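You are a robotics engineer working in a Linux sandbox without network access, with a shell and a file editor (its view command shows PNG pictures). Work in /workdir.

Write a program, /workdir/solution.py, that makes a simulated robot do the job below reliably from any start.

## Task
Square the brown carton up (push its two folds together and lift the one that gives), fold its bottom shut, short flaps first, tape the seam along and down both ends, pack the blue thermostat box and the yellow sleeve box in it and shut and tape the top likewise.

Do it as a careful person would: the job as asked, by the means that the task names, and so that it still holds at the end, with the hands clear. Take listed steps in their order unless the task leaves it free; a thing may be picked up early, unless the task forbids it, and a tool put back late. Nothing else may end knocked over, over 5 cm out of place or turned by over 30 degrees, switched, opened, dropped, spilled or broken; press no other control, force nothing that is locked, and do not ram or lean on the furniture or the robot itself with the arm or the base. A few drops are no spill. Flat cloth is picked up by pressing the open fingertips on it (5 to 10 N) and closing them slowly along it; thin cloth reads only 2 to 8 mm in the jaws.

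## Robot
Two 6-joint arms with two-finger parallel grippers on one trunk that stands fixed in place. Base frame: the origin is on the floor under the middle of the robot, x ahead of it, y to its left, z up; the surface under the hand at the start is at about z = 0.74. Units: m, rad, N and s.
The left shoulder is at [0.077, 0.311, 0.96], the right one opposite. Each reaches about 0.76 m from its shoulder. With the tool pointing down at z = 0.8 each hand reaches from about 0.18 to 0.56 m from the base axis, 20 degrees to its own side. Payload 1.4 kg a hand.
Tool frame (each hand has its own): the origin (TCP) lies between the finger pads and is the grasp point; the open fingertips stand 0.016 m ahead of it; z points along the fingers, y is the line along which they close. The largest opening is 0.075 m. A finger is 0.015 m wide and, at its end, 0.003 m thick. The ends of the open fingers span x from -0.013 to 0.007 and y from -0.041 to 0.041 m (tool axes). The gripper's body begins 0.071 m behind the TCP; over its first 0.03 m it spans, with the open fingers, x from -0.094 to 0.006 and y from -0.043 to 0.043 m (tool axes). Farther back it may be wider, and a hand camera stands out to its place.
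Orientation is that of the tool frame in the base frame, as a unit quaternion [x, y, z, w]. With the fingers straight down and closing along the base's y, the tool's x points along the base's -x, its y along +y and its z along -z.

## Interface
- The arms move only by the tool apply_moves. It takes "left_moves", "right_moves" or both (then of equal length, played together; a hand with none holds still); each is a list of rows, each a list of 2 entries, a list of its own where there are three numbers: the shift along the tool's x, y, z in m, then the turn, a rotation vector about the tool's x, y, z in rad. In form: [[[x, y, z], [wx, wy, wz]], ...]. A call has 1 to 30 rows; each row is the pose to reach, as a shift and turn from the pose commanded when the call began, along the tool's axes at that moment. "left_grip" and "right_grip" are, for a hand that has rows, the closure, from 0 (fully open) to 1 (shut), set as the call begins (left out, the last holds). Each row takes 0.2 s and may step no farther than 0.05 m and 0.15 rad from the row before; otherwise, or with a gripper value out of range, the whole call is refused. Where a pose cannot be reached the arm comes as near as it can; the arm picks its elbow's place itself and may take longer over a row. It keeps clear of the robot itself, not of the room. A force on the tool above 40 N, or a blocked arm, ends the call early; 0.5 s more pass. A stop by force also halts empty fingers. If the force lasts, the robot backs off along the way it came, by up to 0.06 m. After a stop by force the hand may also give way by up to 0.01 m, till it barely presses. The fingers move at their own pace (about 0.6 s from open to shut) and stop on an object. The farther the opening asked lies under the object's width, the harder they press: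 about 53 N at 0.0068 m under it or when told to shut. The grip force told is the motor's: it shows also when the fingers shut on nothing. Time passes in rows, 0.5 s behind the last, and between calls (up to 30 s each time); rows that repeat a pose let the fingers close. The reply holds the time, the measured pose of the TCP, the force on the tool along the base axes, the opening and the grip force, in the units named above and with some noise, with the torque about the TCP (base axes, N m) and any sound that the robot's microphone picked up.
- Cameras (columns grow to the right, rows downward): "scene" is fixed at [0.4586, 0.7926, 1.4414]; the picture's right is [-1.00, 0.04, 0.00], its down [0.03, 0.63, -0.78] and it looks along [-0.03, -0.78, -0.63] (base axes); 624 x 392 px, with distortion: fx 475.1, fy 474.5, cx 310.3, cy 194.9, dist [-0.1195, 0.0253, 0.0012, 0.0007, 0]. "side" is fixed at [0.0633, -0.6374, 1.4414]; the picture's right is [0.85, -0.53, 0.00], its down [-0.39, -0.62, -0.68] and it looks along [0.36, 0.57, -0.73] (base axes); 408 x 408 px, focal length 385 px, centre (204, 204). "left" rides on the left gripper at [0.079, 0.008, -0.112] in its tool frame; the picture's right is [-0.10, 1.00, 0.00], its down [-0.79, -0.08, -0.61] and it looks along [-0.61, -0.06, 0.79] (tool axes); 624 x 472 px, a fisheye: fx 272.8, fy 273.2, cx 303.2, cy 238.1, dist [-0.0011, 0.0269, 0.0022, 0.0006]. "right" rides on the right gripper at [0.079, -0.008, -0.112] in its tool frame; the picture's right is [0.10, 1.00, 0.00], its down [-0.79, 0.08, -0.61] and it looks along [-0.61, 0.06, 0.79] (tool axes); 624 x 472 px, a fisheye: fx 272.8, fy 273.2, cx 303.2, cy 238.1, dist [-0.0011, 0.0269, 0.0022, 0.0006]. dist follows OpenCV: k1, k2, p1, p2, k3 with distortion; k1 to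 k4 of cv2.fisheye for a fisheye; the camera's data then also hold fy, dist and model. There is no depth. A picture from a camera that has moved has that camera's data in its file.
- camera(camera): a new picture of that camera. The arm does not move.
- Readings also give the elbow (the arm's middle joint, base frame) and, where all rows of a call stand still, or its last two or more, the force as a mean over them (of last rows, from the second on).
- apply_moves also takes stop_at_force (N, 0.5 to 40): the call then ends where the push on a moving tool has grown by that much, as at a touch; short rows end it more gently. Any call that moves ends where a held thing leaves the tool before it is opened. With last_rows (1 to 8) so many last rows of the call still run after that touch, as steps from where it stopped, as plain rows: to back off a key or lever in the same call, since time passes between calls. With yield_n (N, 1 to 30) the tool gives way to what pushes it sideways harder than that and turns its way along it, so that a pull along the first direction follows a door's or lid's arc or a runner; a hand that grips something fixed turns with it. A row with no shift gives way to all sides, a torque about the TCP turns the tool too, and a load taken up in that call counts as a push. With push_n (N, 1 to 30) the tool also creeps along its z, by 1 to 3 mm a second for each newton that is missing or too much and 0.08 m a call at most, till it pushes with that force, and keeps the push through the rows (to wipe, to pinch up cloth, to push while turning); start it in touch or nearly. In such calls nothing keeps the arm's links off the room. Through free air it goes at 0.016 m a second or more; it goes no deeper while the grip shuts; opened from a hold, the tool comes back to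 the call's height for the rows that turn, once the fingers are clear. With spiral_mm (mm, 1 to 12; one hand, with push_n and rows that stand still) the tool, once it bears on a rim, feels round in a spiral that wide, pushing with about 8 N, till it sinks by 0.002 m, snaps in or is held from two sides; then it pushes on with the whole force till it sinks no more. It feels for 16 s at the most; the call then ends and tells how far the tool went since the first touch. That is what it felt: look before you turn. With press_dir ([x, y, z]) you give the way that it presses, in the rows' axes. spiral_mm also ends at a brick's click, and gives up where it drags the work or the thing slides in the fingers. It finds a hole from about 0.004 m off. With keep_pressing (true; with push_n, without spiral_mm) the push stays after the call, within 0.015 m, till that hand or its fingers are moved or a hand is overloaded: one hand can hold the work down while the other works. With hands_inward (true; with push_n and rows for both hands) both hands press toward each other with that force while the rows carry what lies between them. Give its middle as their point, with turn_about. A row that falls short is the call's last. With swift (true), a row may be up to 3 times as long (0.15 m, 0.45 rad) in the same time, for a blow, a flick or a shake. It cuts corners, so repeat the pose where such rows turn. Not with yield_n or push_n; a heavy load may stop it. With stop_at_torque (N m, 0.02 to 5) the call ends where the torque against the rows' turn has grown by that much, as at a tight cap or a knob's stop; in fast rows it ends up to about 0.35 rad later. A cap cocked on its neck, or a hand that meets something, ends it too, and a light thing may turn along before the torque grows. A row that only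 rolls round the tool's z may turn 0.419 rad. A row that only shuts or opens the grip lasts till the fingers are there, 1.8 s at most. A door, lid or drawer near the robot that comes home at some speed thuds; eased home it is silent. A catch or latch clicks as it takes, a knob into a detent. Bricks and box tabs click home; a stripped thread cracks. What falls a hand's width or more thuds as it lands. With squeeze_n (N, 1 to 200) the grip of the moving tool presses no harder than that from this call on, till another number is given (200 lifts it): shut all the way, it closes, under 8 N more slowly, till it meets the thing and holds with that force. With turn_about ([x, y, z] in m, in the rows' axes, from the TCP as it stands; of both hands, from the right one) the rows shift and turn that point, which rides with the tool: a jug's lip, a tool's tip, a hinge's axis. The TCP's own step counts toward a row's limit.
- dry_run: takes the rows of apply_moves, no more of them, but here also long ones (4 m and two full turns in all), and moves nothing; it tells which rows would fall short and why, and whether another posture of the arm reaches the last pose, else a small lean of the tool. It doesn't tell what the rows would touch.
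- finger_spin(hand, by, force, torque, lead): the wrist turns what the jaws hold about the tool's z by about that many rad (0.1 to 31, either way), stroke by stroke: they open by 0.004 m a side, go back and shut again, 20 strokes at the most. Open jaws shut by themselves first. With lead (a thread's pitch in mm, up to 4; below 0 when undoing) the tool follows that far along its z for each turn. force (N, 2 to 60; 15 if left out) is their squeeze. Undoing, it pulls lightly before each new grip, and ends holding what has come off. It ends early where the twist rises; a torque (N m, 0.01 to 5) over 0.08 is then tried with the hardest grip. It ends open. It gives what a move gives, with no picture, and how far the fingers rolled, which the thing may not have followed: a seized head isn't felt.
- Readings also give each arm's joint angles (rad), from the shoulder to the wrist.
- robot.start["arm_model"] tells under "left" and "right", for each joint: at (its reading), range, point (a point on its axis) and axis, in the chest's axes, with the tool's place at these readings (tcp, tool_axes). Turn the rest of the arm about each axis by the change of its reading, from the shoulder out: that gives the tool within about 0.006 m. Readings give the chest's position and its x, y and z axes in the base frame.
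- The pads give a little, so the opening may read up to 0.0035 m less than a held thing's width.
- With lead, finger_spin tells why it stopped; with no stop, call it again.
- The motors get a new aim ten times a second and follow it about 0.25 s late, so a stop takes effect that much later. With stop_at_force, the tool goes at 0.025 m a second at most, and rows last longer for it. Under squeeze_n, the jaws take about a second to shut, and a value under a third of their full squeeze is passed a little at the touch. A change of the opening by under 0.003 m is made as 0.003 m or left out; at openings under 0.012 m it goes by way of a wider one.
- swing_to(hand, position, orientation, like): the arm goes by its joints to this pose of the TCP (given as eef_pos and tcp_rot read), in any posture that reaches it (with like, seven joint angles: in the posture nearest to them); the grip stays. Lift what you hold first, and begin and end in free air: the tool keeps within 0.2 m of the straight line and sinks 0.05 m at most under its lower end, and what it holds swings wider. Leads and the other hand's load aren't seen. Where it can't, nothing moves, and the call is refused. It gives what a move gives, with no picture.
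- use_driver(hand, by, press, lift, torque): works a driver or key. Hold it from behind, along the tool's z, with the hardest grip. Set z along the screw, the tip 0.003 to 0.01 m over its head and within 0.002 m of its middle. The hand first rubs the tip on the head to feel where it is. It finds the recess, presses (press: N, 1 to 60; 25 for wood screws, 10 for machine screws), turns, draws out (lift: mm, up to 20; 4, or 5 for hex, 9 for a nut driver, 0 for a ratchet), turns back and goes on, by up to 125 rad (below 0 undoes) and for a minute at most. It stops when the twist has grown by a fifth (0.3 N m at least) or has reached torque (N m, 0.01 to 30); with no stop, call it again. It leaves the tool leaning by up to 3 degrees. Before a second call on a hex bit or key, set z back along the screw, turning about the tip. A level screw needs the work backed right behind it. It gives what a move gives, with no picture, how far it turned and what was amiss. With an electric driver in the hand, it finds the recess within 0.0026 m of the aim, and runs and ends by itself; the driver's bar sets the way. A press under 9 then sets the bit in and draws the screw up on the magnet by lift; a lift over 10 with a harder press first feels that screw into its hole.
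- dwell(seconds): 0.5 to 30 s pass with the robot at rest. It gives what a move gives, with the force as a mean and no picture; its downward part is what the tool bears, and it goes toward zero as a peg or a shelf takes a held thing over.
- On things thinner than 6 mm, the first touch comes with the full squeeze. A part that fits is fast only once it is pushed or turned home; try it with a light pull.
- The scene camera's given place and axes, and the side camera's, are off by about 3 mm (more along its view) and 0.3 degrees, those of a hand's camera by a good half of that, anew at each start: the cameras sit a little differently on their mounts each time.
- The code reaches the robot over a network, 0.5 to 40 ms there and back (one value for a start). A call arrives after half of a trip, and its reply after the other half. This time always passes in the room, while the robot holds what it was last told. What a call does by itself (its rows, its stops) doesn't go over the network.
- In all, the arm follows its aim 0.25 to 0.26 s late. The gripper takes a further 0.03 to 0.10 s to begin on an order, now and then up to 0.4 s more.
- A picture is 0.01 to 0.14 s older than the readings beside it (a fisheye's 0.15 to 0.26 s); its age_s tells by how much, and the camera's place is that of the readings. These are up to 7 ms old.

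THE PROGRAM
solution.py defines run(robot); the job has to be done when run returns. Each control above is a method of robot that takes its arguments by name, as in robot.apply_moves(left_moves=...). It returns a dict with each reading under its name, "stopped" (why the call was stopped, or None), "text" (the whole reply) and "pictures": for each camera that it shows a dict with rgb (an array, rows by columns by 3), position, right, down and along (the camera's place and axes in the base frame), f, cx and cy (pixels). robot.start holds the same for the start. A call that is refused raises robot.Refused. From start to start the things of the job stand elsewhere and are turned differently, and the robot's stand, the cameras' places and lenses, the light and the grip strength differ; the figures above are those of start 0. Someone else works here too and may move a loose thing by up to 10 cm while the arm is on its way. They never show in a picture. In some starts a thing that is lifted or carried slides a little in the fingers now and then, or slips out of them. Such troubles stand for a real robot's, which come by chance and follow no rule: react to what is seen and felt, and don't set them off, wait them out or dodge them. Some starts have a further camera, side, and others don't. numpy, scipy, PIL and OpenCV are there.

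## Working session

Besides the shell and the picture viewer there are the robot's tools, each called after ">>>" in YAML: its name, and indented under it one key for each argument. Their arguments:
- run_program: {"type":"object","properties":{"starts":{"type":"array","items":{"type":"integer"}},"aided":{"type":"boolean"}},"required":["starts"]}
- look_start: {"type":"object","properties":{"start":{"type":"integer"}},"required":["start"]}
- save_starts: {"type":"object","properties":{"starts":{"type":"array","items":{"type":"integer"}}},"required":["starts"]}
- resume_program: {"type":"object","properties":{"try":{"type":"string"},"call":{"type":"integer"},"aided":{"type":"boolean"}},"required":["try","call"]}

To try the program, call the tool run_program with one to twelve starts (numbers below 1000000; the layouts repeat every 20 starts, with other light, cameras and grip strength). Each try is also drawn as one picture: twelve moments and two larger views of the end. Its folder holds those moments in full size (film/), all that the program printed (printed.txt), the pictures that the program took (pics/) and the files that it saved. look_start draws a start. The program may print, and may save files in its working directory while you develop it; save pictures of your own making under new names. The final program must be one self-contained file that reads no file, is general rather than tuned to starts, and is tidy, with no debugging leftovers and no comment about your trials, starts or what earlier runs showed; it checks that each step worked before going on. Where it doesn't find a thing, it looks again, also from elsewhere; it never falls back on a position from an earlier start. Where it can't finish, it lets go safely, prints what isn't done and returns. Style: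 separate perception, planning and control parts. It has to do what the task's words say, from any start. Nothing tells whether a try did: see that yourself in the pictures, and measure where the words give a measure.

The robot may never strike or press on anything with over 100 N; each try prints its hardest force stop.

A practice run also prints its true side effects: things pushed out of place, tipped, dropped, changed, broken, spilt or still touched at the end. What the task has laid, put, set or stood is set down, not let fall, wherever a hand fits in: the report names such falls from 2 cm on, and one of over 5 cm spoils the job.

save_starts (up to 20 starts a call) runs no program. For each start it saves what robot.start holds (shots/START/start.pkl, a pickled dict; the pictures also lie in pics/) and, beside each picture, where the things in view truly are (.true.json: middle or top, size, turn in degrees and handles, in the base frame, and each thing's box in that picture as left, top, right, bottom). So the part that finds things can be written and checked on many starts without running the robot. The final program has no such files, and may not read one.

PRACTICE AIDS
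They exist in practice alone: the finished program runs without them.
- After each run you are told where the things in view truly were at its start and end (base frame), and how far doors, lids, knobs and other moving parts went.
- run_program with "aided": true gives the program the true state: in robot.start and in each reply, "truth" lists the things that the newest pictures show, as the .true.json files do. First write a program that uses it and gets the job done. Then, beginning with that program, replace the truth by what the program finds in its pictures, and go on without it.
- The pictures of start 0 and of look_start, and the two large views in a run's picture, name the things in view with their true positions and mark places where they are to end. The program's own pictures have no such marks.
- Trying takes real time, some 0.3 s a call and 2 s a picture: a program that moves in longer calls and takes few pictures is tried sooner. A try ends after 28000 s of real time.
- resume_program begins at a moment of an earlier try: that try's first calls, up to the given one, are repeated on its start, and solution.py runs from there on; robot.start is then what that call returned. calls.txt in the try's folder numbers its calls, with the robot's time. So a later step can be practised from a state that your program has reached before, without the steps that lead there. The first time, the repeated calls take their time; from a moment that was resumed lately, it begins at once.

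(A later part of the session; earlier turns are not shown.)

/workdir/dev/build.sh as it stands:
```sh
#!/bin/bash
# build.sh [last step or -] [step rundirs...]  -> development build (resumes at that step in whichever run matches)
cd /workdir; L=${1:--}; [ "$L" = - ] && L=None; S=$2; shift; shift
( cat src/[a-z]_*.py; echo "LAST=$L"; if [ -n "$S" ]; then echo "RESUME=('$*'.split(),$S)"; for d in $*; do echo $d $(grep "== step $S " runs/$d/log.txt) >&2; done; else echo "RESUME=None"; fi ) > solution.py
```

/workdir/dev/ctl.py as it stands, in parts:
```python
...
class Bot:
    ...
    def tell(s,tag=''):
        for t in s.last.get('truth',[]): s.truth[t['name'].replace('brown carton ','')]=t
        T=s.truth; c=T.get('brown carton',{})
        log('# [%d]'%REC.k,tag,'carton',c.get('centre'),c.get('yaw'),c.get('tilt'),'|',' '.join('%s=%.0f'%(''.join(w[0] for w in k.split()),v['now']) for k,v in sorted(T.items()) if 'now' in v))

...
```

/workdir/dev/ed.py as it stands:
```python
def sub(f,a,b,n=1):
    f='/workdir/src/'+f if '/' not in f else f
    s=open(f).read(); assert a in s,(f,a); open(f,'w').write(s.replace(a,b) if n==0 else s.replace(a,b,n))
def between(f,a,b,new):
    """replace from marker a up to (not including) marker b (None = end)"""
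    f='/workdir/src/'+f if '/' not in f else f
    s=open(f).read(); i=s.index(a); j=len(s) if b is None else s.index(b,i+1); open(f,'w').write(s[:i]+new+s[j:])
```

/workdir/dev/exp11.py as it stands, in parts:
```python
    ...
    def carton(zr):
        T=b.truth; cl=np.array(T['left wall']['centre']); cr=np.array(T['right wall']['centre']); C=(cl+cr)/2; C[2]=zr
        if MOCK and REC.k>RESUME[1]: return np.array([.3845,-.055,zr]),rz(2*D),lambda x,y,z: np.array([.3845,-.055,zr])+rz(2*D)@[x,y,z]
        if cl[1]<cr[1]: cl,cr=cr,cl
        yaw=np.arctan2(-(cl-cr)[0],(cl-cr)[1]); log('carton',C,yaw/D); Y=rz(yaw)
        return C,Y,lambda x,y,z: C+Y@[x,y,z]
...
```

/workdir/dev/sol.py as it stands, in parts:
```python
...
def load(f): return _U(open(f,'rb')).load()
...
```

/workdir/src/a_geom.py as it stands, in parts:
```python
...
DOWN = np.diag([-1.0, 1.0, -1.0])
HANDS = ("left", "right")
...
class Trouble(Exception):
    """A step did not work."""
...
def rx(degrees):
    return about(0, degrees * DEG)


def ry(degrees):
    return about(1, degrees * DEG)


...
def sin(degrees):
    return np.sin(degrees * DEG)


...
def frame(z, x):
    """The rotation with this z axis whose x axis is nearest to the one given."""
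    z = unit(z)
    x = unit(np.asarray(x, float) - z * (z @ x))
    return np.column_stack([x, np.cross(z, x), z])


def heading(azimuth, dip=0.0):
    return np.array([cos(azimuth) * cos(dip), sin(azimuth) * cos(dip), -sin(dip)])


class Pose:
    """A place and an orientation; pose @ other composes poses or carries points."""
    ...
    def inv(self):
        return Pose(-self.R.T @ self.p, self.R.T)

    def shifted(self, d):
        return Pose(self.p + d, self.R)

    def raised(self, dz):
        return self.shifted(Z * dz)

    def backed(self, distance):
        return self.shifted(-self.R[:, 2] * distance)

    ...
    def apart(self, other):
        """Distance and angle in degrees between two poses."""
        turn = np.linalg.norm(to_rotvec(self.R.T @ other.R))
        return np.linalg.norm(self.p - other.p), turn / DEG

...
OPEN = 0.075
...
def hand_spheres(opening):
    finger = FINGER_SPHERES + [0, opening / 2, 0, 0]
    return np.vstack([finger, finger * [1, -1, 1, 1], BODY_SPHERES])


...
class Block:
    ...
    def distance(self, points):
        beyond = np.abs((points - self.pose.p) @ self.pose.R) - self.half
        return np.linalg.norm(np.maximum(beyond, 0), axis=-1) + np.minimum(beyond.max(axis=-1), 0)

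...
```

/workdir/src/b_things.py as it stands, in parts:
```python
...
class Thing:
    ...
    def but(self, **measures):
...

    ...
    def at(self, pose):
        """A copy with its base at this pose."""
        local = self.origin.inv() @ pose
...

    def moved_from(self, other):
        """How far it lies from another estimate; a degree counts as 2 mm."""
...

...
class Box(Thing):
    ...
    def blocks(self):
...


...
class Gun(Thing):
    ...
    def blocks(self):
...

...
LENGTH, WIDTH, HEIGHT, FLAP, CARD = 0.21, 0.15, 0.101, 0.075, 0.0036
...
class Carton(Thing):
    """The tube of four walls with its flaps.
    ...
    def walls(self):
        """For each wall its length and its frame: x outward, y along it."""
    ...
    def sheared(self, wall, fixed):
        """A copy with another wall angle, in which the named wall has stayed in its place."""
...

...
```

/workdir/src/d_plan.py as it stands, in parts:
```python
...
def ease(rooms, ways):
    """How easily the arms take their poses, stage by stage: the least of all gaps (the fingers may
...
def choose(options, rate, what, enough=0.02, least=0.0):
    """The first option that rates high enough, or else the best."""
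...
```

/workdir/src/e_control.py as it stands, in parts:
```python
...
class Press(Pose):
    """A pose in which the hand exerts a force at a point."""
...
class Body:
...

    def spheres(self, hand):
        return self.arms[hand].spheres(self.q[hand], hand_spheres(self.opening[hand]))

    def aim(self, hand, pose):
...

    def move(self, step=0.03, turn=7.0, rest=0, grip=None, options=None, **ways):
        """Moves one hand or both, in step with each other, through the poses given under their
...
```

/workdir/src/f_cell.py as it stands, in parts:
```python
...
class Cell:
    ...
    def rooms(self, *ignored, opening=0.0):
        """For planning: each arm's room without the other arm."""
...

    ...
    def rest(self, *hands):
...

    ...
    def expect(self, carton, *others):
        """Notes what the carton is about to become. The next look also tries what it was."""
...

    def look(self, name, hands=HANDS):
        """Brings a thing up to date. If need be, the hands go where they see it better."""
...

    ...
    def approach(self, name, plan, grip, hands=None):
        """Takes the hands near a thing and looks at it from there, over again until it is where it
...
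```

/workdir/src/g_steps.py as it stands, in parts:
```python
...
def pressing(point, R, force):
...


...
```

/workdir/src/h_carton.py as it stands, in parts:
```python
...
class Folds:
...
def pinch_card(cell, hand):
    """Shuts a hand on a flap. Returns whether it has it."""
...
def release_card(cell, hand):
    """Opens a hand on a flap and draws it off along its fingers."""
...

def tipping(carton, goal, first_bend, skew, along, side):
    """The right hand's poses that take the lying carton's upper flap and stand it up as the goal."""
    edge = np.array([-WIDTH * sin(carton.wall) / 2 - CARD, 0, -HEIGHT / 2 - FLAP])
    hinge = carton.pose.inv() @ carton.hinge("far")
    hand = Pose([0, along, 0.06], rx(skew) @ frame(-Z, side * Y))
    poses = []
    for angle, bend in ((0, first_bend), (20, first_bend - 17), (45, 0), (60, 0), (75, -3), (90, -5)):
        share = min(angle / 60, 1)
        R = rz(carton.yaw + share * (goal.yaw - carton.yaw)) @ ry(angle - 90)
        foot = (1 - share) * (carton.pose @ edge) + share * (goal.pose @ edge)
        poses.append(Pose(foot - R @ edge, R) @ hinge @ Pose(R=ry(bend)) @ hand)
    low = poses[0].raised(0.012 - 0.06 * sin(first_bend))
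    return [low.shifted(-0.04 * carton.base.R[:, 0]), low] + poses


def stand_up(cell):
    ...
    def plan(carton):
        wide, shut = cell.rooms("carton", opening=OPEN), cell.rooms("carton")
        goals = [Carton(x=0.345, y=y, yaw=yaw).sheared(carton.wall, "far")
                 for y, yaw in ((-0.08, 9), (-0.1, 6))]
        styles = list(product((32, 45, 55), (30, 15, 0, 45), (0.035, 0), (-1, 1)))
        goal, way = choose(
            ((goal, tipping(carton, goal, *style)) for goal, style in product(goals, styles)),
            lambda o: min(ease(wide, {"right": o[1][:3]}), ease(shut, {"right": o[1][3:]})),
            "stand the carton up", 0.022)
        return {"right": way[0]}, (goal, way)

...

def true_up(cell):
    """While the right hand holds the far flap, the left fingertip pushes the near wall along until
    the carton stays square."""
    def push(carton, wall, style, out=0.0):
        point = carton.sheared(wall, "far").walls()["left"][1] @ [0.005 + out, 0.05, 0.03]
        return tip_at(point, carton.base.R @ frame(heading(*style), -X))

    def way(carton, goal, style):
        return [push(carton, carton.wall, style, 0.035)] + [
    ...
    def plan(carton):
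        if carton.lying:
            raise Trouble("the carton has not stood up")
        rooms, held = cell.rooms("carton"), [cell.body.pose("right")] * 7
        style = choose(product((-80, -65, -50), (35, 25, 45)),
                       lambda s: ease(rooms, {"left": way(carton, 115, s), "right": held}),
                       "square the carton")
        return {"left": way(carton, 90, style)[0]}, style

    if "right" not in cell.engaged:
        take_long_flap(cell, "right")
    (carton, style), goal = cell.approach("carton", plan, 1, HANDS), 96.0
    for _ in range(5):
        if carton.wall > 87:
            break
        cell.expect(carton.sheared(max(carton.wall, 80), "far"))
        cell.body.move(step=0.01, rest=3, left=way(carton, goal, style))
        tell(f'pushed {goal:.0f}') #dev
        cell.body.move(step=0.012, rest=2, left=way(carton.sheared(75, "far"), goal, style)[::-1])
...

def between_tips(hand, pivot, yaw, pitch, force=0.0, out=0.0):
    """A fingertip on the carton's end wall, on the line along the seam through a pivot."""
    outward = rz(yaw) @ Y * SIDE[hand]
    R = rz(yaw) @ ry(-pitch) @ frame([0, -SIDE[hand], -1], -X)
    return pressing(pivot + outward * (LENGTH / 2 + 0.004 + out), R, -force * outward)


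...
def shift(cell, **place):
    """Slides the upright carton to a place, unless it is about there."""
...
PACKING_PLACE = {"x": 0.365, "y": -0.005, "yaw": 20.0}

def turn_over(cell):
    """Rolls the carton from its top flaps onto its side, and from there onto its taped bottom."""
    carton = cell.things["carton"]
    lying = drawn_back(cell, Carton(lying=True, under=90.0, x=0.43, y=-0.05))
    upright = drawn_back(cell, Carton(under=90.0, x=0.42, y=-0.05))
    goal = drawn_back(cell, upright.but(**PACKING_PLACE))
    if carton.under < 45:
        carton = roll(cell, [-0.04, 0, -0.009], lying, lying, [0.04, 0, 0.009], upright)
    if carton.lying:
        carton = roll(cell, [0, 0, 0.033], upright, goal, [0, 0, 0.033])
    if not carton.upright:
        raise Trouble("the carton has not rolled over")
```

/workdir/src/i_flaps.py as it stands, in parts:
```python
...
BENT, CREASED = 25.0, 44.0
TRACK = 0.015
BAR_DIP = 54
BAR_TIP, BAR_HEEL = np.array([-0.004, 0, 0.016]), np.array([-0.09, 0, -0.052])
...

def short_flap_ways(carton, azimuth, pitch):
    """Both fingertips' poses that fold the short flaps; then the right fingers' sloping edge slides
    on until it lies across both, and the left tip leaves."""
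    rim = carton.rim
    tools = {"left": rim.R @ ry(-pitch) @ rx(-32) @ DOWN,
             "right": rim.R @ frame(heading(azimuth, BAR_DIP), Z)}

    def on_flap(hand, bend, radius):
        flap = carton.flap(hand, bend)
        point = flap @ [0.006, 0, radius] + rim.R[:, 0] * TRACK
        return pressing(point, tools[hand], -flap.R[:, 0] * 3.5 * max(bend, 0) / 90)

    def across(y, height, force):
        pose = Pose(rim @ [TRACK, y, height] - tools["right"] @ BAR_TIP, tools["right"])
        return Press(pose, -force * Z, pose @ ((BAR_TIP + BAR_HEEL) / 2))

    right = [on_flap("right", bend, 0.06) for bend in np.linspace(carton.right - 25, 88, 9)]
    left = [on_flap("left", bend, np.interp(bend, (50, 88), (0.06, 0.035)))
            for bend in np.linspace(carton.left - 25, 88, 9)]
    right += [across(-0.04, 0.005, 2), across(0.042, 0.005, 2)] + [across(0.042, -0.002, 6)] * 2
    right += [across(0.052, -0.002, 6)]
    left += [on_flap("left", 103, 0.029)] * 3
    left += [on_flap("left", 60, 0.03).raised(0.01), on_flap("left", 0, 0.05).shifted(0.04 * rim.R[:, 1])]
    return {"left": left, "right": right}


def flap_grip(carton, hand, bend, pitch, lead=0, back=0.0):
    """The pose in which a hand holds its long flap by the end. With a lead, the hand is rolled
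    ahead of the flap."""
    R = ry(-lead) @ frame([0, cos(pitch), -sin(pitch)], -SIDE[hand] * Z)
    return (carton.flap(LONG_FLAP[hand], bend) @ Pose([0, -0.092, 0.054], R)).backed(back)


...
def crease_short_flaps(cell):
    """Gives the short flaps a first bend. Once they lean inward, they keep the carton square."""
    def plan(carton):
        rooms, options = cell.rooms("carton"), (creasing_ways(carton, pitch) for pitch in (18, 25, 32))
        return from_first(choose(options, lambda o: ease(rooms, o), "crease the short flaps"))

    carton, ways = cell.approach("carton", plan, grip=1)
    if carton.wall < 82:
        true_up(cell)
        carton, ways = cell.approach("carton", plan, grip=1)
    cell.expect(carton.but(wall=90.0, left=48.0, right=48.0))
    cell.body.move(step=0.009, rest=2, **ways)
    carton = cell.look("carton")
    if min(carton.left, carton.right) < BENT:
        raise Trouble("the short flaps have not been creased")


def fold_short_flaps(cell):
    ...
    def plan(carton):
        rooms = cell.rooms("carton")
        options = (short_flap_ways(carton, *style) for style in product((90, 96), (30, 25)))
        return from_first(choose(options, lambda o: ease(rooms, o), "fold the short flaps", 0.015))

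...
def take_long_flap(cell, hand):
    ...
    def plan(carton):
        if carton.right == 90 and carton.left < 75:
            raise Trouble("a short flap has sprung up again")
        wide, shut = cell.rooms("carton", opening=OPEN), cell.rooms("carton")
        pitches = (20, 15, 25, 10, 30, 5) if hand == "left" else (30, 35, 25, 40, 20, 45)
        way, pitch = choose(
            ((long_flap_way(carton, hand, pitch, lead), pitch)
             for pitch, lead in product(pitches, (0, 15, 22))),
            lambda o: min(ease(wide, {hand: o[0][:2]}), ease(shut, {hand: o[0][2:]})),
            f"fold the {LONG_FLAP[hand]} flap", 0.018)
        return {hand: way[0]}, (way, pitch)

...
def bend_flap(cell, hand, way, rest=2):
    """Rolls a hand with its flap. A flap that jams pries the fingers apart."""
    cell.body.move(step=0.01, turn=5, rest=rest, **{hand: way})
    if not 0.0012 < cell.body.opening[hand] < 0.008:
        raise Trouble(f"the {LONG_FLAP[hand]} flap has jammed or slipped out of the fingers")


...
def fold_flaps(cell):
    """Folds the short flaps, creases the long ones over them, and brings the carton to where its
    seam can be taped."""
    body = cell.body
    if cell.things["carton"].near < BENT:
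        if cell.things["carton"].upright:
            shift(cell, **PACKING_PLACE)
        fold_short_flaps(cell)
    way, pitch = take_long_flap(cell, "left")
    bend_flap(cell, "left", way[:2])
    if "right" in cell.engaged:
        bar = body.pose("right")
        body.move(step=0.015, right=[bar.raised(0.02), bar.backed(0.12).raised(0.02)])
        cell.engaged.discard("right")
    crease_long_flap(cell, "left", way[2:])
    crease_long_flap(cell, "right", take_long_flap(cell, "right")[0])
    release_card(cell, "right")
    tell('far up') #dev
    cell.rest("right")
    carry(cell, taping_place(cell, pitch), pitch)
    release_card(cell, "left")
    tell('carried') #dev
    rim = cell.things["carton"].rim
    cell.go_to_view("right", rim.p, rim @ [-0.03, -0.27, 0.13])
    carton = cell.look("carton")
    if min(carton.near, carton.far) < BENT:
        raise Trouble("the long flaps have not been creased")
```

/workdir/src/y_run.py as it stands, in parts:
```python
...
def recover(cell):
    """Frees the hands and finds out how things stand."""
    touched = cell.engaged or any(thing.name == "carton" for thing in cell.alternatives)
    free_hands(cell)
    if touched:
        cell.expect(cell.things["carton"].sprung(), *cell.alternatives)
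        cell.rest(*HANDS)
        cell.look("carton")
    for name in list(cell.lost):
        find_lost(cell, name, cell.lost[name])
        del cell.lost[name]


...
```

```bash
cd /workdir && for r in runs/06[56]_start* runs/070*; do echo $r $(grep -E '^T .* (far|half) \[|^lag' $r/log.txt | cut -c1-60 | sed 's/0000*//' | tr '\n' ' ') $(grep -B1 '== step 6' $r/log.txt | grep -o 'wall=[0-9]*') $(grep -E '^T .* (pushed|free)' $r/log.txt | grep -oE 'pushed [0-9]+|free|lw=[0-9]+'); done
python3 - <<'E'
exec(open('dev/ed.py').read())
f='i_flaps.py'
between(f,'def short_flap_ways','def flap_grip','''def short_flap_ways(carton, azimuth, pitch):
    """Both fingertips' poses that fold the short flaps. Then the left tip pins the carton while the
    right fingers' sloping edge slides past it until it lies across both flaps."""
    rim = carton.rim
    tools = {"left": rim.R @ ry(-pitch) @ rx(-32) @ DOWN,
             "right": rim.R @ frame(heading(azimuth, BAR_DIP), Z)}

    def on_flap(hand, bend):
        flap = carton.flap(hand, bend)
        point = flap @ [0.005, 0, 0.05] + rim.R[:, 0] * TRACKS[hand]
        return pressing(point, tools[hand], -flap.R[:, 0] * 3.5 * max(bend, 0) / 90)

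    def across(y, height, force):
        pose = Pose(rim @ [TRACKS["right"], y, height] - tools["right"] @ BAR_TIP, tools["right"])
        return Press(pose, -force * Z, pose @ ((BAR_TIP + BAR_HEEL) / 2))

    ways = {hand: [on_flap(hand, bend) for bend in np.linspace(getattr(carton, hand) - 25, 88, 9)]
            for hand in HANDS}
    pinning = on_flap("left", 98)
    ways["right"] += [across(-0.045, 0.007, 2), across(0.058, 0.007, 2), across(0.058, -0.002, 6)]
    ways["left"] += [pinning] * 3 + [pinning.raised(0.02), pinning.backed(0.09)]
    ways["right"] += ways["right"][-1:] * 2
    return ways


''')
sub(f,'TRACK = 0.015','TRACKS = {"left": -0.03, "right": 0.017}')
sub(f,'if carton.right == 90 and carton.left < 75:','if carton.near < BENT and min(carton.left, carton.right) < 75:')
sub(f,'''    if not 0.0012 < cell.body.opening[hand] < 0.008:''','''    if not 0.0012 < cell.body.opening[hand] < 0.008 or cell.body.lag(hand)[1] > 9:''')
sub('e_control.py','''    def spheres(self, hand):''','''    def lag(self, hand):
        """Distance and angle by which a hand is held back from its aim."""
        return self.aims[hand].apart(self.readings[hand])

    def spheres(self, hand):''')
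sub('y_run.py','touched = cell.engaged or any','touched = bool(cell.engaged) or any')
E
dev/build.sh -; dev/sp <<'E'
S=hand_spheres(0)
for run,st in (('070_start5',12),('070_start1',8)):
  cell=load(f'/workdir/runs/{run}/step{st}.pkl')[0]; c=cell.things['carton']; rooms=cell.rooms('carton')
  B=c.but(left=90.,right=90.,near=0.,far=0.).blocks(); names=[f+k for f in c.walls() for k in ('wall','flap','under')]
  for tr in (-.02,-.03,-.04):
   TRACKS['left']=tr
   for pitch in (5,12,18,24):
    W=short_flap_ways(c,90,pitch); o=f'{run} {tr} {pitch} ease {ease(rooms,W):.3f} L {ease(rooms,{"left":W["left"]}):.3f} R {ease(rooms,{"right":W["right"]}):.3f}'
    for n in ('nearflap','farflap'):
        o+=f' {n} '+str(round(1e3*min((B[names.index(n)].distance(p@S[:,:3])-S[:,3]).min() for p in W['left'])))
    print(o)
E
```

```text
runs/065_start0
runs/065_start12 lag {'left': -0.0044799653853208055, 'right': 0.515138369 T [98] half [0.399, -0.084, 0.742] -105.0 0 lw=37 rw=37 T [104] far [0.397, -0.096, 0.748] -106.0 3 lw=132 rw=132 wall=63 pushed 96 lw=94 free lw=87
runs/065_start4 lag {'left': -0.0018906664606830326, 'right': -0.00129975685 T [97] half [0.34, -0.083, 0.743] -90.0 1 lw=37 rw=37 T [103] far [0.341, -0.096, 0.749] -90.0 4 lw=133 rw=133 wall=64 pushed 96 lw=94 free lw=89
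runs/065_start7
runs/066_start0 lag {'left': -0.004641235020671486, 'right': -0.319629343 T [104] half [0.432, -0.087, 0.742] -107.0 0 lw=37 rw=37 T [110] far [0.429, -0.099, 0.748] -108.0 3 lw=133 rw=133 wall=63 pushed 96 lw=94 pushed 111 lw=109 free lw=88
runs/066_start12 lag {'left': -0.004635296013482115, 'right': -0.243836615 T [99] half [0.405, -0.085, 0.742] -104.0 0 lw=37 rw=37 T [105] far [0.403, -0.098, 0.748] -105.0 3 lw=133 rw=133 wall=63 pushed 96 lw=94 free lw=88
runs/066_start7 lag {'left': -0.0018846767881354198, 'right': -0.00148527530 T [114] half [0.451, -0.087, 0.744] -107.0 1 lw=37 rw=37 T [120] far [0.448, -0.098, 0.749] -107.0 4 lw=133 rw=133 wall=62 pushed 96 lw=94 free lw=88
runs/070_start1 lag {'left': -0.002926780828165, 'right': -0.00157399037 T [91] half [0.433, -0.085, 0.742] -105.0 0 lw=36 rw=36 T [97] far [0.431, -0.097, 0.748] -107.0 3 lw=132 rw=132 wall=62 pushed 96 lw=93 free lw=86
runs/070_start2 lag {'left': -0.0046245341244287586, 'right': 0.001198200789 T [117] half [0.459, -0.081, 0.742] -106.0 0 lw=37 rw=37 T [123] far [0.463, -0.076, 0.752] -107.0 4 lw=115 rw=115 wall=57 pushed 96 lw=92 free lw=74
runs/070_start3 lag {'left': -0.0022769039545926795, 'right': -0.00180461379 T [88] half [0.445, -0.086, 0.742] -105.0 0 lw=36 rw=36 T [94] far [0.443, -0.099, 0.749] -106.0 4 lw=134 rw=134 wall=65 pushed 96 lw=94 free lw=88
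runs/070_start5 lag {'left': -0.006584415403803057, 'right': -0.908816372 T [98] half [0.427, -0.079, 0.742] -99.0 0 lw=37 rw=37 T [104] far [0.426, -0.091, 0.748] -100.0 3 lw=132 rw=132 wall=61 pushed 96 lw=92 free lw=87
070_start5 -0.02 5 ease 0.009 L 0.070 R 0.017 nearflap 38 farflap 5
070_start5 -0.02 12 ease 0.004 L 0.063 R 0.017 nearflap 31 farflap 13
070_start5 -0.02 18 ease -0.002 L 0.053 R 0.017 nearflap 21 farflap 21
070_start5 -0.02 24 ease -0.003 L 0.039 R 0.017 nearflap 11 farflap 29
070_start5 -0.03 5 ease 0.010 L 0.067 R 0.017 nearflap 31 farflap 15
070_start5 -0.03 12 ease 0.002 L 0.060 R 0.017 nearflap 21 farflap 23
070_start5 -0.03 18 ease -0.001 L 0.052 R 0.017 nearflap 13 farflap 30
070_start5 -0.03 24 ease 0.000 L 0.039 R 0.017 nearflap 3 farflap 39
070_start5 -0.04 5 ease 0.008 L 0.064 R 0.017 nearflap 21 farflap 25
070_start5 -0.04 12 ease 0.002 L 0.058 R 0.017 nearflap 11 farflap 33
070_start5 -0.04 18 ease 0.001 L 0.052 R 0.017 nearflap 3 farflap 40
070_start5 -0.04 24 ease 0.006 L 0.039 R 0.017 nearflap -3 farflap 49
070_start1 -0.02 5 ease 0.011 L 0.075 R 0.011 nearflap 38 farflap 9
070_start1 -0.02 12 ease 0.011 L 0.083 R 0.011 nearflap 28 farflap 17
070_start1 -0.02 18 ease 0.011 L 0.090 R 0.011 nearflap 19 farflap 24
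070_start1 -0.02 24 ease 0.011 L 0.092 R 0.011 nearflap 9 farflap 32
070_start1 -0.03 5 ease 0.011 L 0.076 R 0.011 nearflap 28 farflap 19
070_start1 -0.03 12 ease 0.011 L 0.084 R 0.011 nearflap 18 farflap 26
070_start1 -0.03 18 ease 0.011 L 0.090 R 0.011 nearflap 9 farflap 34
070_start1 -0.03 24 ease 0.011 L 0.091 R 0.011 nearflap 1 farflap 42
070_start1 -0.04 5 ease 0.011 L 0.076 R 0.011 nearflap 18 farflap 28
070_start1 -0.04 12 ease 0.011 L 0.084 R 0.011 nearflap 8 farflap 36
070_start1 -0.04 18 ease 0.011 L 0.090 R 0.011 nearflap -1 farflap 43
070_start1 -0.04 24 ease 0.011 L 0.089 R 0.011 nearflap -7 farflap 52
```

```bash
cd /workdir && sed -i 's/ry(-pitch) @ rx(-32) @ DOWN/ry(-pitch) @ rx(-LEAN[0]) @ DOWN/; s/^TRACKS = /LEAN=[32]\nTRACKS = /' src/i_flaps.py; dev/build.sh -; dev/sp <<'E'
S=hand_spheres(0)
for run,st in (('070_start5',12),('070_start1',8)):
  cell=load(f'/workdir/runs/{run}/step{st}.pkl')[0]; c=cell.things['carton']; rooms=cell.rooms('carton')
  B=c.but(left=90.,right=90.,near=0.,far=0.).blocks(); names=[f+k for f in c.walls() for k in ('wall','flap','under')]
  for LEAN[0] in (32,38,44):
   for pitch in (5,10):
    W=short_flap_ways(c,90,pitch); o=f'{run} {LEAN} {pitch} ease {ease(rooms,W):.3f} L {ease(rooms,{"left":W["left"]}):.3f} R {ease(rooms,{"right":W["right"]}):.3f}'
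    for n in ('nearflap','farflap'):
        o+=f' {n} '+str(round(1e3*min((B[names.index(n)].distance(p@S[:,:3])-S[:,3]).min() for p in W['left'])))
    print(o)
   why(rooms,W)
E
```

```text
070_start5 [32] 5 ease 0.010 L 0.067 R 0.017 nearflap 31 farflap 15
070_start5 [32] 10 ease 0.004 L 0.062 R 0.017 nearflap 24 farflap 21
left: margin 0.62 (pose 0 joint 2) shelf 0.069 (p9 s44) table 0.124 (p9 s18) mastI 0.157 (p13 s44) shelfI 0.069 (p9 s44) blocks 0.299 (p9 s31)
right: margin 0.21 (pose 10 joint 5) shelf 0.104 (p0 s0) table 0.128 (p11 s31) mastI 0.200 (p11 s1) shelfI 0.101 (p0 s0) blocks 0.133 (p0 s17)
arms 0.016 (10, 28, 26)
070_start5 [38] 5 ease 0.015 L 0.059 R 0.017 nearflap 32 farflap 16
070_start5 [38] 10 ease 0.014 L 0.054 R 0.017 nearflap 24 farflap 21
left: margin 0.54 (pose 0 joint 2) shelf 0.060 (p9 s44) table 0.123 (p9 s18) mastI 0.161 (p13 s44) shelfI 0.060 (p9 s44) blocks 0.302 (p9 s31)
right: margin 0.21 (pose 10 joint 5) shelf 0.104 (p0 s0) table 0.128 (p11 s31) mastI 0.200 (p11 s1) shelfI 0.101 (p0 s0) blocks 0.133 (p0 s17)
arms 0.019 (10, 28, 26)
070_start5 [44] 5 ease 0.016 L 0.051 R 0.017 nearflap 32 farflap 16
070_start5 [44] 10 ease 0.017 L 0.046 R 0.017 nearflap 24 farflap 21
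left: margin 0.46 (pose 0 joint 2) shelf 0.050 (p9 s44) table 0.123 (p9 s18) mastI 0.167 (p13 s44) shelfI 0.050 (p9 s44) blocks 0.303 (p9 s25)
right: margin 0.21 (pose 10 joint 5) shelf 0.104 (p0 s0) table 0.128 (p11 s31) mastI 0.200 (p11 s1) shelfI 0.101 (p0 s0) blocks 0.133 (p0 s17)
arms 0.020 (10, 28, 25)
070_start1 [32] 5 ease 0.011 L 0.076 R 0.011 nearflap 28 farflap 19
070_start1 [32] 10 ease 0.011 L 0.081 R 0.011 nearflap 21 farflap 24
left: margin 0.85 (pose 13 joint 3) shelf 0.111 (p9 s0) table 0.198 (p9 s18) mastI 0.150 (p13 s44) shelfI 0.112 (p9 s0) blocks 0.228 (p9 s23)
right: margin 0.11 (pose 0 joint 3) shelf 0.110 (p8 s0) table 0.201 (p11 s31) mastI 0.212 (p10 s0) shelfI 0.106 (p8 s0) blocks 0.236 (p11 s18)
arms 0.019 (12, 32, 44)
070_start1 [38] 5 ease 0.011 L 0.090 R 0.011 nearflap 29 farflap 19
070_start1 [38] 10 ease 0.011 L 0.092 R 0.011 nearflap 22 farflap 25
left: margin 0.92 (pose 9 joint 2) shelf 0.111 (p13 s0) table 0.198 (p9 s18) mastI 0.149 (p13 s44) shelfI 0.111 (p13 s0) blocks 0.218 (p9 s37)
right: margin 0.11 (pose 0 joint 3) shelf 0.110 (p8 s0) table 0.201 (p11 s31) mastI 0.212 (p10 s0) shelfI 0.106 (p8 s0) blocks 0.236 (p11 s18)
arms 0.021 (10, 28, 26)
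070_start1 [44] 5 ease 0.011 L 0.086 R 0.011 nearflap 29 farflap 18
070_start1 [44] 10 ease 0.011 L 0.082 R 0.011 nearflap 21 farflap 25
left: margin 0.82 (pose 9 joint 2) shelf 0.110 (p13 s0) table 0.197 (p9 s18) mastI 0.151 (p13 s44) shelfI 0.111 (p13 s0) blocks 0.207 (p9 s37)
right: margin 0.11 (pose 0 joint 3) shelf 0.110 (p8 s0) table 0.201 (p11 s31) mastI 0.212 (p10 s0) shelfI 0.106 (p8 s0) blocks 0.236 (p11 s18)
arms 0.023 (10, 28, 25)
```

```bash
cd /workdir && sed -i '/^LEAN=\[32\]$/d; s/ry(-pitch) @ rx(-LEAN\[0\]) @ DOWN/ry(-9) @ rx(-40) @ DOWN/' src/i_flaps.py; python3 - <<'E'
exec(open('dev/ed.py').read())
f='i_flaps.py'
sub(f,'def short_flap_ways(carton, azimuth, pitch)','def short_flap_ways(carton, azimuth)')
sub(f,'(short_flap_ways(carton, *style) for style in product((90, 96), (30, 25)))','(short_flap_ways(carton, azimuth) for azimuth in (90, 96, 85))')
sub(f,'''    carton, ways = cell.approach("carton", plan, grip=1)
    if carton.wall < 82:
        true_up(cell)
        carton, ways = cell.approach("carton", plan, grip=1)
''','''    bring_to_hand(cell)
    carton, ways = cell.approach("carton", plan, grip=1)
    if abs(carton.wall - 90) > 8:
        raise Trouble("the carton has not stayed square")
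''')
sub(f,'''        if cell.things["carton"].upright:
            shift(cell, **PACKING_PLACE)
''','''        bring_to_hand(cell)
''')
f='h_carton.py'
between(f,'def tipping','    poses = []','''STANDING_PLACES = [Carton(x=0.345, y=-0.08, yaw=9), Carton(x=0.345, y=-0.1, yaw=6)]
EDGE_GRIPS = [Pose([0, along, 0.06], rx(skew) @ frame(-Z, side * Y))
              for skew, along, side in product((30, 15, 0, 45), (0.035, 0), (-1, 1))]


def tipping(carton, goal, first_bend, grip):
    """The right hand's poses that take the lying carton's upper flap and stand it up as the goal."""
    edge = np.array([-WIDTH * sin(carton.wall) / 2 - CARD, 0, -HEIGHT / 2 - FLAP])
    hinge = carton.pose.inv() @ carton.hinge("far")
''')
sub(f,'@ Pose(R=ry(bend)) @ hand)','@ Pose(R=ry(bend)) @ grip)')
between(f,'        goals = [Carton(x=0.345','        goal, way = choose(','''        goals = [place.sheared(carton.wall, "far") for place in STANDING_PLACES]
        styles = list(product((32, 45, 55), EDGE_GRIPS))
''')
between(f,'def true_up','    def push(','''def draw_into_place(cell):
    """Takes the standing carton by its far flap and slides it into its place. The hand holds on."""
    def plan(carton):
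        rooms = cell.rooms("carton", opening=OPEN)
        goal = carton.at(STANDING_PLACES[0].sheared(carton.wall, "far").base)
        first, last = (c.flap("far", carton.far) for c in (carton, goal))
        way = choose(([(first @ grip).backed(0.05), first @ grip, last @ grip] for grip in EDGE_GRIPS),
                     lambda w: ease(rooms, {"right": w}), "take the far flap", 0.015, -0.005)
        return {"right": way[0]}, (goal, way)

    goal, way = cell.approach("carton", plan, grip=0)[1]
    cell.body.move(step=0.01, right=way[:2])
    if not pinch_card(cell, "right"):
        raise Trouble("the far flap is not between the fingers")
    cell.expect(goal)
    cell.body.move(step=0.01, turn=2.5, rest=3, right=way[2:])


def true_up(cell, goal):
    """While the right hand holds the far flap, the left fingertip pushes the near wall along, first
    as far as the goal, until the carton stays square."""
''')
between(f,'    if "right" not in cell.engaged:\n        take_long_flap','def between_tips','''    body, (carton, style) = cell.body, cell.approach("carton", plan, 1, HANDS)
    for _ in range(6):
        if carton.wall > 94:
            back = carton.sheared(88.0, "near").hinge("far").p - carton.hinge("far").p
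            cell.expect(carton.sheared(90.0, "near"))
            body.move(step=0.006, rest=2, right=[body.pose("right").shifted(back)])
        elif carton.wall < 86:
            cell.expect(carton.sheared(90.0, "far"), carton.sheared(goal, "far"))
            body.move(step=0.01, rest=3, left=way(carton, goal, style))
            tell(f'pushed {goal:.0f}') #dev
            body.move(step=0.012, rest=2, left=way(carton.sheared(75, "far"), goal, style)[::-1])
            goal = min(goal + 15, 130)
        else:
            break
        carton = cell.look("carton")
    release_card(cell, "right")
    tell('free') #dev
    if abs(carton.wall - 90) > 8:
        raise Trouble("the carton does not stay square")


def stand_bottom_up(cell):
    """Walls that spring back far are bent over once more."""
    carton = cell.things["carton"]
    (stand_up if carton.lying else draw_into_place)(cell)
    true_up(cell, 96.0 if carton.lying and carton.wall >= 60 else 126.0)


''')
sub(f,'way(carton, 115, s)','way(carton, 120, s)')
sub(f,'''def turn_over(cell):''','''def bring_to_hand(cell):
    """Sees to it that the carton stands square, and where its flaps can be folded."""
    carton = cell.things["carton"]
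    if carton.upright:
        shift(cell, **PACKING_PLACE)
    elif abs(carton.wall - 90) > 8 or carton.moved_from(STANDING_PLACES[0]) > 0.045:
        cell.rest("left")
        stand_bottom_up(cell)


def turn_over(cell):''')
E
dev/build.sh -; OMP_NUM_THREADS=1 python3 dev/mock3.py 0; dev/build.sh 9 6 070_start2
```

```text
failed in stand_bottom_up TypeError('true_up() takes 1 positional argument but 2 were given')
start 0 41 calls 101 s robot 2 s cpu {'margin': (0.13, 10), 'fixed': (0.028, 7, 'left'), 'arms': (0.165, 32)}070_start2 == step 6 stand_bottom_up at call 128 t=205 real=201
```

>>> resume_program:
  try: "070_start2"
  call: 128
  aided: true

```text
start 2: the program ran to its end; ended at 294 s after 64 calls; force stops 0; side effects: none; picture: runs/071_start2/film.png
truly, at the start (base frame, m): brown carton middle [0.476, -0.274, 0.742], turned -94.0 degrees; blue thermostat box middle [0.399, -0.067, 0.76], turned 34.0 degrees; brown carton inside top [0.432, -0.271, 0.818], turned -94.0 degrees; yellow sleeve box middle [0.58, 0.017, 0.76], turned 80.0 degrees; brown carton left bottom flap middle [0.393, -0.239, 0.748], turned to 0.0 degrees (shut 90.0, open 0.0); brown carton front bottom flap middle [0.387, -0.268, 0.742], turned to 0.0 degrees (shut 90.0, open 0.0); brown carton back bottom flap middle [0.378, -0.418, 0.751], turned to 0.0 degrees (shut 90.0, open 0.0); brown carton left wall middle [0.478, -0.244, 0.748], turned to 2.0 degrees (shut 90.0, open 0.0); brown carton back wall middle [0.466, -0.424, 0.751], turned to 178.0 degrees (shut 90.0, open 0.0); brown carton left top flap middle [0.563, -0.249, 0.748], turned to 0.0 degrees (shut 90.0, open 0.0); brown carton front top flap middle [0.565, -0.28, 0.742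], turned to 0.0 degrees (shut 90.0, open 0.0); brown carton back top flap middle [0.555, -0.429, 0.751], turned to 0.0 degrees (shut 90.0, open 0.0)
truly, at the end (base frame, m): brown carton middle [0.381, -0.299, 0.866], turned -81.0 degrees; blue thermostat box middle [0.336, 0.205, 0.76], turned 0.0 degrees; brown carton inside top [0.456, -0.287, 0.911], turned -81.0 degrees; yellow sleeve box middle [0.496, 0.205, 0.76], turned 1.0 degrees; brown carton back bottom flap middle [0.533, -0.305, 0.955], turned to 1.3 degrees (shut 90.0, open 0.0); brown carton left bottom flap middle [0.441, -0.196, 0.951], turned to -1.4 degrees (shut 90.0, open 0.0); brown carton front bottom flap middle [0.381, -0.299, 0.955], turned to 0.1 degrees (shut 90.0, open 0.0); brown carton right bottom flap middle [0.474, -0.409, 0.951], turned to -1.4 degrees (shut 90.0, open 0.0); brown carton back wall middle [0.534, -0.305, 0.866], turned to 101.9 degrees (shut 90.0, open 0.0); brown carton left wall middle [0.441, -0.197, 0.866], turned to 78.1 degrees (shut 90.0, open 0.0); brown carton left top flap middle [0.441, -0.196, 0.782], turned to -1.4 degrees (shut 90.0, open 0.0); brown carton right wall middle [0.474, -0.408, 0.866], turned to 78.1 degrees (shut 90.0, open 0.0); brown carton back top flap middle [0.533, -0.305, 0.778], turned to 1.3 degrees (shut 90.0, open 0.0); brown carton right top flap middle [0.474, -0.407, 0.782], turned to 1.1 degrees (shut 90.0, open 0.0); brown carton front top flap middle [0.381, -0.299, 0.778], turned to 0.1 degrees (shut 90.0, open 0.0); leaflet middle [0.756, -0.336, 0.873], turned -101.0 degrees
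truly, parts that move: brown carton left bottom flap turns from 90 (shut) to 0 (open) degrees: 0 at the start, -2.7 to 0 on the way, -1.4 at the end; brown carton front bottom flap turns from 90 (shut) to 0 (open) degrees: 0 at the start, 0 to 0.1 on the way, 0.1 at the end; brown carton back bottom flap turns from 90 (shut) to 0 (open) degrees: 0 at the start, -20.1 to 11 on the way, 1.3 at the end; brown carton left wall turns from 90 (shut) to 0 (open) degrees: 2 at the start, 2 to 122.1 on the way, 78.1 at the end; brown carton back wall turns from 90 (shut) to 0 (open) degrees: 178 at the start, 57.9 to 178 on the way, 101.9 at the end; brown carton left top flap turns from 90 (shut) to 0 (open) degrees: 0 at the start, -1.9 to 0.5 on the way, -1.4 at the end; brown carton front top flap turns from 90 (shut) to 0 (open) degrees: 0 at the start, 0 to 5.1 on the way, 0.1 at the end; brown carton back top flap turns from 90 (shut) to 0 (open) degrees: 0 at the start, 0 to 1.8 on the way, 1.3 at the end
failed in stand_bottom_up Trouble('the arms have no room to take the far flap')
```

```bash
cd /workdir && cat dev/mock_extra.py; W=190 dev/lg 071_start2 6 | head -60
```

```text
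_true_up=true_up
def true_up(cell):
    look=Cell.look; n=[0]
    def fake(s,name,*a,**k):
        n[0]+=1
        if n[0]>1: s.things[name]=s.things[name].sheared(90.,'far')
        return s.things[name]
    Cell.look=fake; _true_up(cell); Cell.look=look
def pinch_card(cell,hand): cell.body.grip([hand],1); cell.engaged.add(hand); return True
_D['truth']={n:0 for n in BOXES}

def _pi(s,pose,force,point): Pose.__init__(s,pose.p,pose.R)
Press.__init__=_pi
_rake=rake_box
def rake_box(cell,name): _rake(cell,name); b=cell.things[name]; cell.things[name]=b.but(x=b.x-.07); log('raked')
def find_inside(cell,box): return box
== step 6 stand_bottom_up at call 129 t=0 real=136
choose stand the carton up  0.037
 [130] t=214 r [ 0.317 -0.077  0.883] e[ 0. -0. -1.] 0.6d F[1. 2. 1.] w0.075
# [132] fit1 carton q=0.98 sc40/41 ri80/82 x=0.451 y=-0.114 yaw=-17 wall=58 sd2.6  n[1 1 0] f[1 3 2] l[1 1 1] r[0 2 1] | lw=57
choose stand the carton up  0.037
 [133] t=216 r [ 0.353 -0.089  0.904] e[ 0. -0. -0.] 0.2d F[ 1.  2. -5.] w0.075
 [134] t=218 r [ 0.354 -0.09   0.907] e[ 1. -2.  3.] 1.4d F[ 0. -0. -0.] w0.003
 [135] t=225 r [ 0.414 -0.027  0.989] e[14.  9. 11.] 4.6d F[-3. -4.  3.] w0.003
 [136] t=226 r [ 0.422 -0.026  0.987] e[11.  8. 13.] 4.4d F[-4. -3. 11.] w0.003
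 [137] t=227 r [ 0.423 -0.025  0.989] e[1. 1. 2.] 0.3d F[1. 1. 5.] w0.003
T [138] stood [0.321, 0.032, 0.866] -82.0 90 bbf=9 lw=42 rbf=-5 rw=42
choose square the carton (-80, 35) 0.037
 [139] t=232 l [0.298 0.135 0.905] e[-2. -0.  0.] 0.4d F[ 4. -0. -1.] w0.000
# [142] fit2 carton q=0.90 sc33/40 le101/108 ri150/166 x=0.374 y=-0.025 yaw=8 near=-1 left=-0 far=8 right=-4 sway=-1 wall=50 sd1.7  n[ 0  1 -1] f[0 0 0] l[0 1 0] r[ 0  1 -1] | bbf=9 lw=50
choose square the carton (-80, 35) 0.038
 [143] t=234 l [0.333 0.154 0.904] e[-0.  0.  0.] 0.3d F[-4. -2.  0.] w0.000
# [146] fit3 carton q=0.93 sc33/40 le114/118 ri152/165 x=0.374 y=-0.024 yaw=8 near=-0 left=-0 far=8 right=-4 sway=-0 wall=50 sd1.7  n[ 1  2 -1] f[0 0 0] l[1 1 0] r[ 1  1 -1] | bbf=9 lw=51
choose square the carton (-80, 35) 0.038
 [147] t=240 l [ 0.319 -0.027  0.902] e[-5.  3. -3.] 1.6d F[-4.  5.  0.] w0.000
T [148] pushed 126 [0.323, -0.163, 0.867] -82.0 90 bbf=9 lbf=-3 lw=122 rw=122
 [149] t=244 l [0.298 0.109 0.905] e[-0. -0.  1.] 0.3d F[-1. -1. -2.] w0.000
# [152] fit4 carton q=0.96 sc31/31 le82/85 ri143/151 x=0.379 y=-0.111 yaw=9 near=-2 left=-3 far=9 right=-3 sway=0 wall=121 sd1.8  n[ 0  0 -1] f[-1  2 -2] l[-2  1  0] r[ 0  2 -2] | bbf=9 lw=1
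 [153] t=248 r [ 0.453 -0.102  0.989] e[-3.  0. -0.] 1.4d F[-4.  1.  0.] w0.003
# [156] fit5 carton q=0.91 sc35/40 le85/92 ri128/140 x=0.391 y=-0.122 yaw=8 near=-2 left=-1 far=8 right=-3 sway=0 wall=70 sd1.9  n[ 1  2 -1] f[ 0  1 -2] l[ 0  1 -2] r[1 2 0] | bbf=8 lw=70
 [157] t=255 l [ 0.352 -0.107  0.903] e[-5.  3. -2.] 1.2d F[-6.  6.  0.] w0.000
T [158] pushed 130 [0.355, -0.244, 0.867] -82.0 90 bbf=9 lw=122 rw=122
 [159] t=260 l [0.328 0.035 0.905] e[ 1. -0. -0.] 0.4d F[-0.  0. -3.] w0.000
# [162] fit6 carton q=0.95 sc26/28 le84/86 ri143/151 x=0.413 y=-0.192 yaw=9 near=-2 left=-3 far=8 right=-5 sway=-0 wall=122 sd1.9  n[ 1  2 -3] f[-1  3 -2] l[-1  2 -1] r[ 1  3 -3] | bbf=9 lw=
 [163] t=265 r [ 0.488 -0.186  0.989] e[-3.  1. -1.] 1.3d F[-6. -0. -3.] w0.003
# [166] fit7 carton q=0.95 sc28/31 le92/97 ri141/146 x=0.425 y=-0.225 yaw=8 near=-2 left=-2 far=7 right=-4 sway=0 wall=83 sd1.9  n[ 1  3 -1] f[ 1  1 -2] l[ 0  1 -2] r[ 1  2 -2] | bbf=8 lw=84
 [167] t=272 l [ 0.388 -0.191  0.902] e[-5.  3. -3.] 1.7d F[-8.  9.  0.] w0.000
 [168] t=273 l [ 0.388 -0.191  0.903] e[-5.  3. -3.] 1.7d F[-6.  8.  1.] w0.000
T [169] pushed 130 [0.39, -0.328, 0.869] -82.0 89 bbf=8 lw=122 rw=122
 [170] t=277 l [ 0.362 -0.05   0.905] e[-0. -0.  0.] 0.4d F[ 3. -3. -2.] w0.000
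# [173] fit8 carton q=0.93 sc20/24 le75/86 ri147/151 x=0.451 y=-0.276 yaw=8 near=-2 left=-2 far=8 right=-7 sway=-0 wall=122 sd1.9  n[ 2  3 -4] f[ 1  5 -3] l[ 0  4 -1] r[ 2  4 -5] | bbf=8 lw=
 [174] t=282 r [ 0.524 -0.269  0.989] e[-4.  1. -0.] 1.4d F[ 3. -0.  3.] w0.003
# [177] fit9 carton q=0.94 sc21/25 le79/86 ri140/144 x=0.461 y=-0.301 yaw=8 near=-2 left=-2 far=7 right=-8 sway=-0 wall=78 sd1.9  n[ 2  3 -3] f[ 1  1 -3] l[ 0  1 -1] r[ 2  1 -5] | bbf=8 lw=7
 [178] t=283 r [ 0.525 -0.269  0.988] e[ 0.  0. -1.] 0.2d F[5. 0. 2.] w0.030
lean right [ 0.521 -0.301  1.04 ] 0.0 8.273
 [179] t=286 r [ 0.523 -0.3    1.037] e[ 1.  1. -2.] 0.5d F[ 0.  1. -2.] w0.030
T [180] free [0.381, -0.299, 0.866] -81.0 90 lw=78 rw=78
!! retry the carton does not stay square
 [181] t=286 l [ 0.361 -0.05   0.905] e[-1. -0.  0.] 0.1d F[-1.  1. -2.] w0.000
 [182] t=287 r [ 0.523 -0.299  1.037] e[0. 0. 0.] 0.3d F[ 3. -1.  2.] w0.030
choose take the far flap  0.003
 [183] t=290 r [ 0.52  -0.272  1.025] e[1. 1. 0.] 0.3d F[-6. -1. -4.] w0.075
# [185] fit10 carton q=0.90 sc21/27 ri138/150 x=0.459 y=-0.302 yaw=10 near=-2 left=0 far=4 right=-3 sway=2 wall=79 sd3.1  n[ 2 -1  2] f[ 3  1 -3] l[ 1  1 -1] r[ 4  1 -1] | lw=78
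!! retry the arms have no room to take the far flap
 [186] t=291 l [ 0.359 -0.05   0.905] e[-2. -0.  1.] 0.1d F[ 3. -2. -1.] w0.000
 [187] t=292 r [ 0.52  -0.272  1.025] e[ 0. -0.  0.] 0.2d F[-7. -1. -4.] w0.075
!! retry the arms have no room to take the far flap
 [188] t=293 l [ 0.358 -0.051  0.905] e[-0. -1.  0.] 0.0d F[ 3. -0. -2.] w0.000
 [189] t=294 r [ 0.52  -0.272  1.025] e[ 0. -0.  0.] 0.2d F[-7. -2. -4.] w0.075
!! retry the arms have no room to take the far flap
!! Trouble('the arms have no room to take the far flap') 
```

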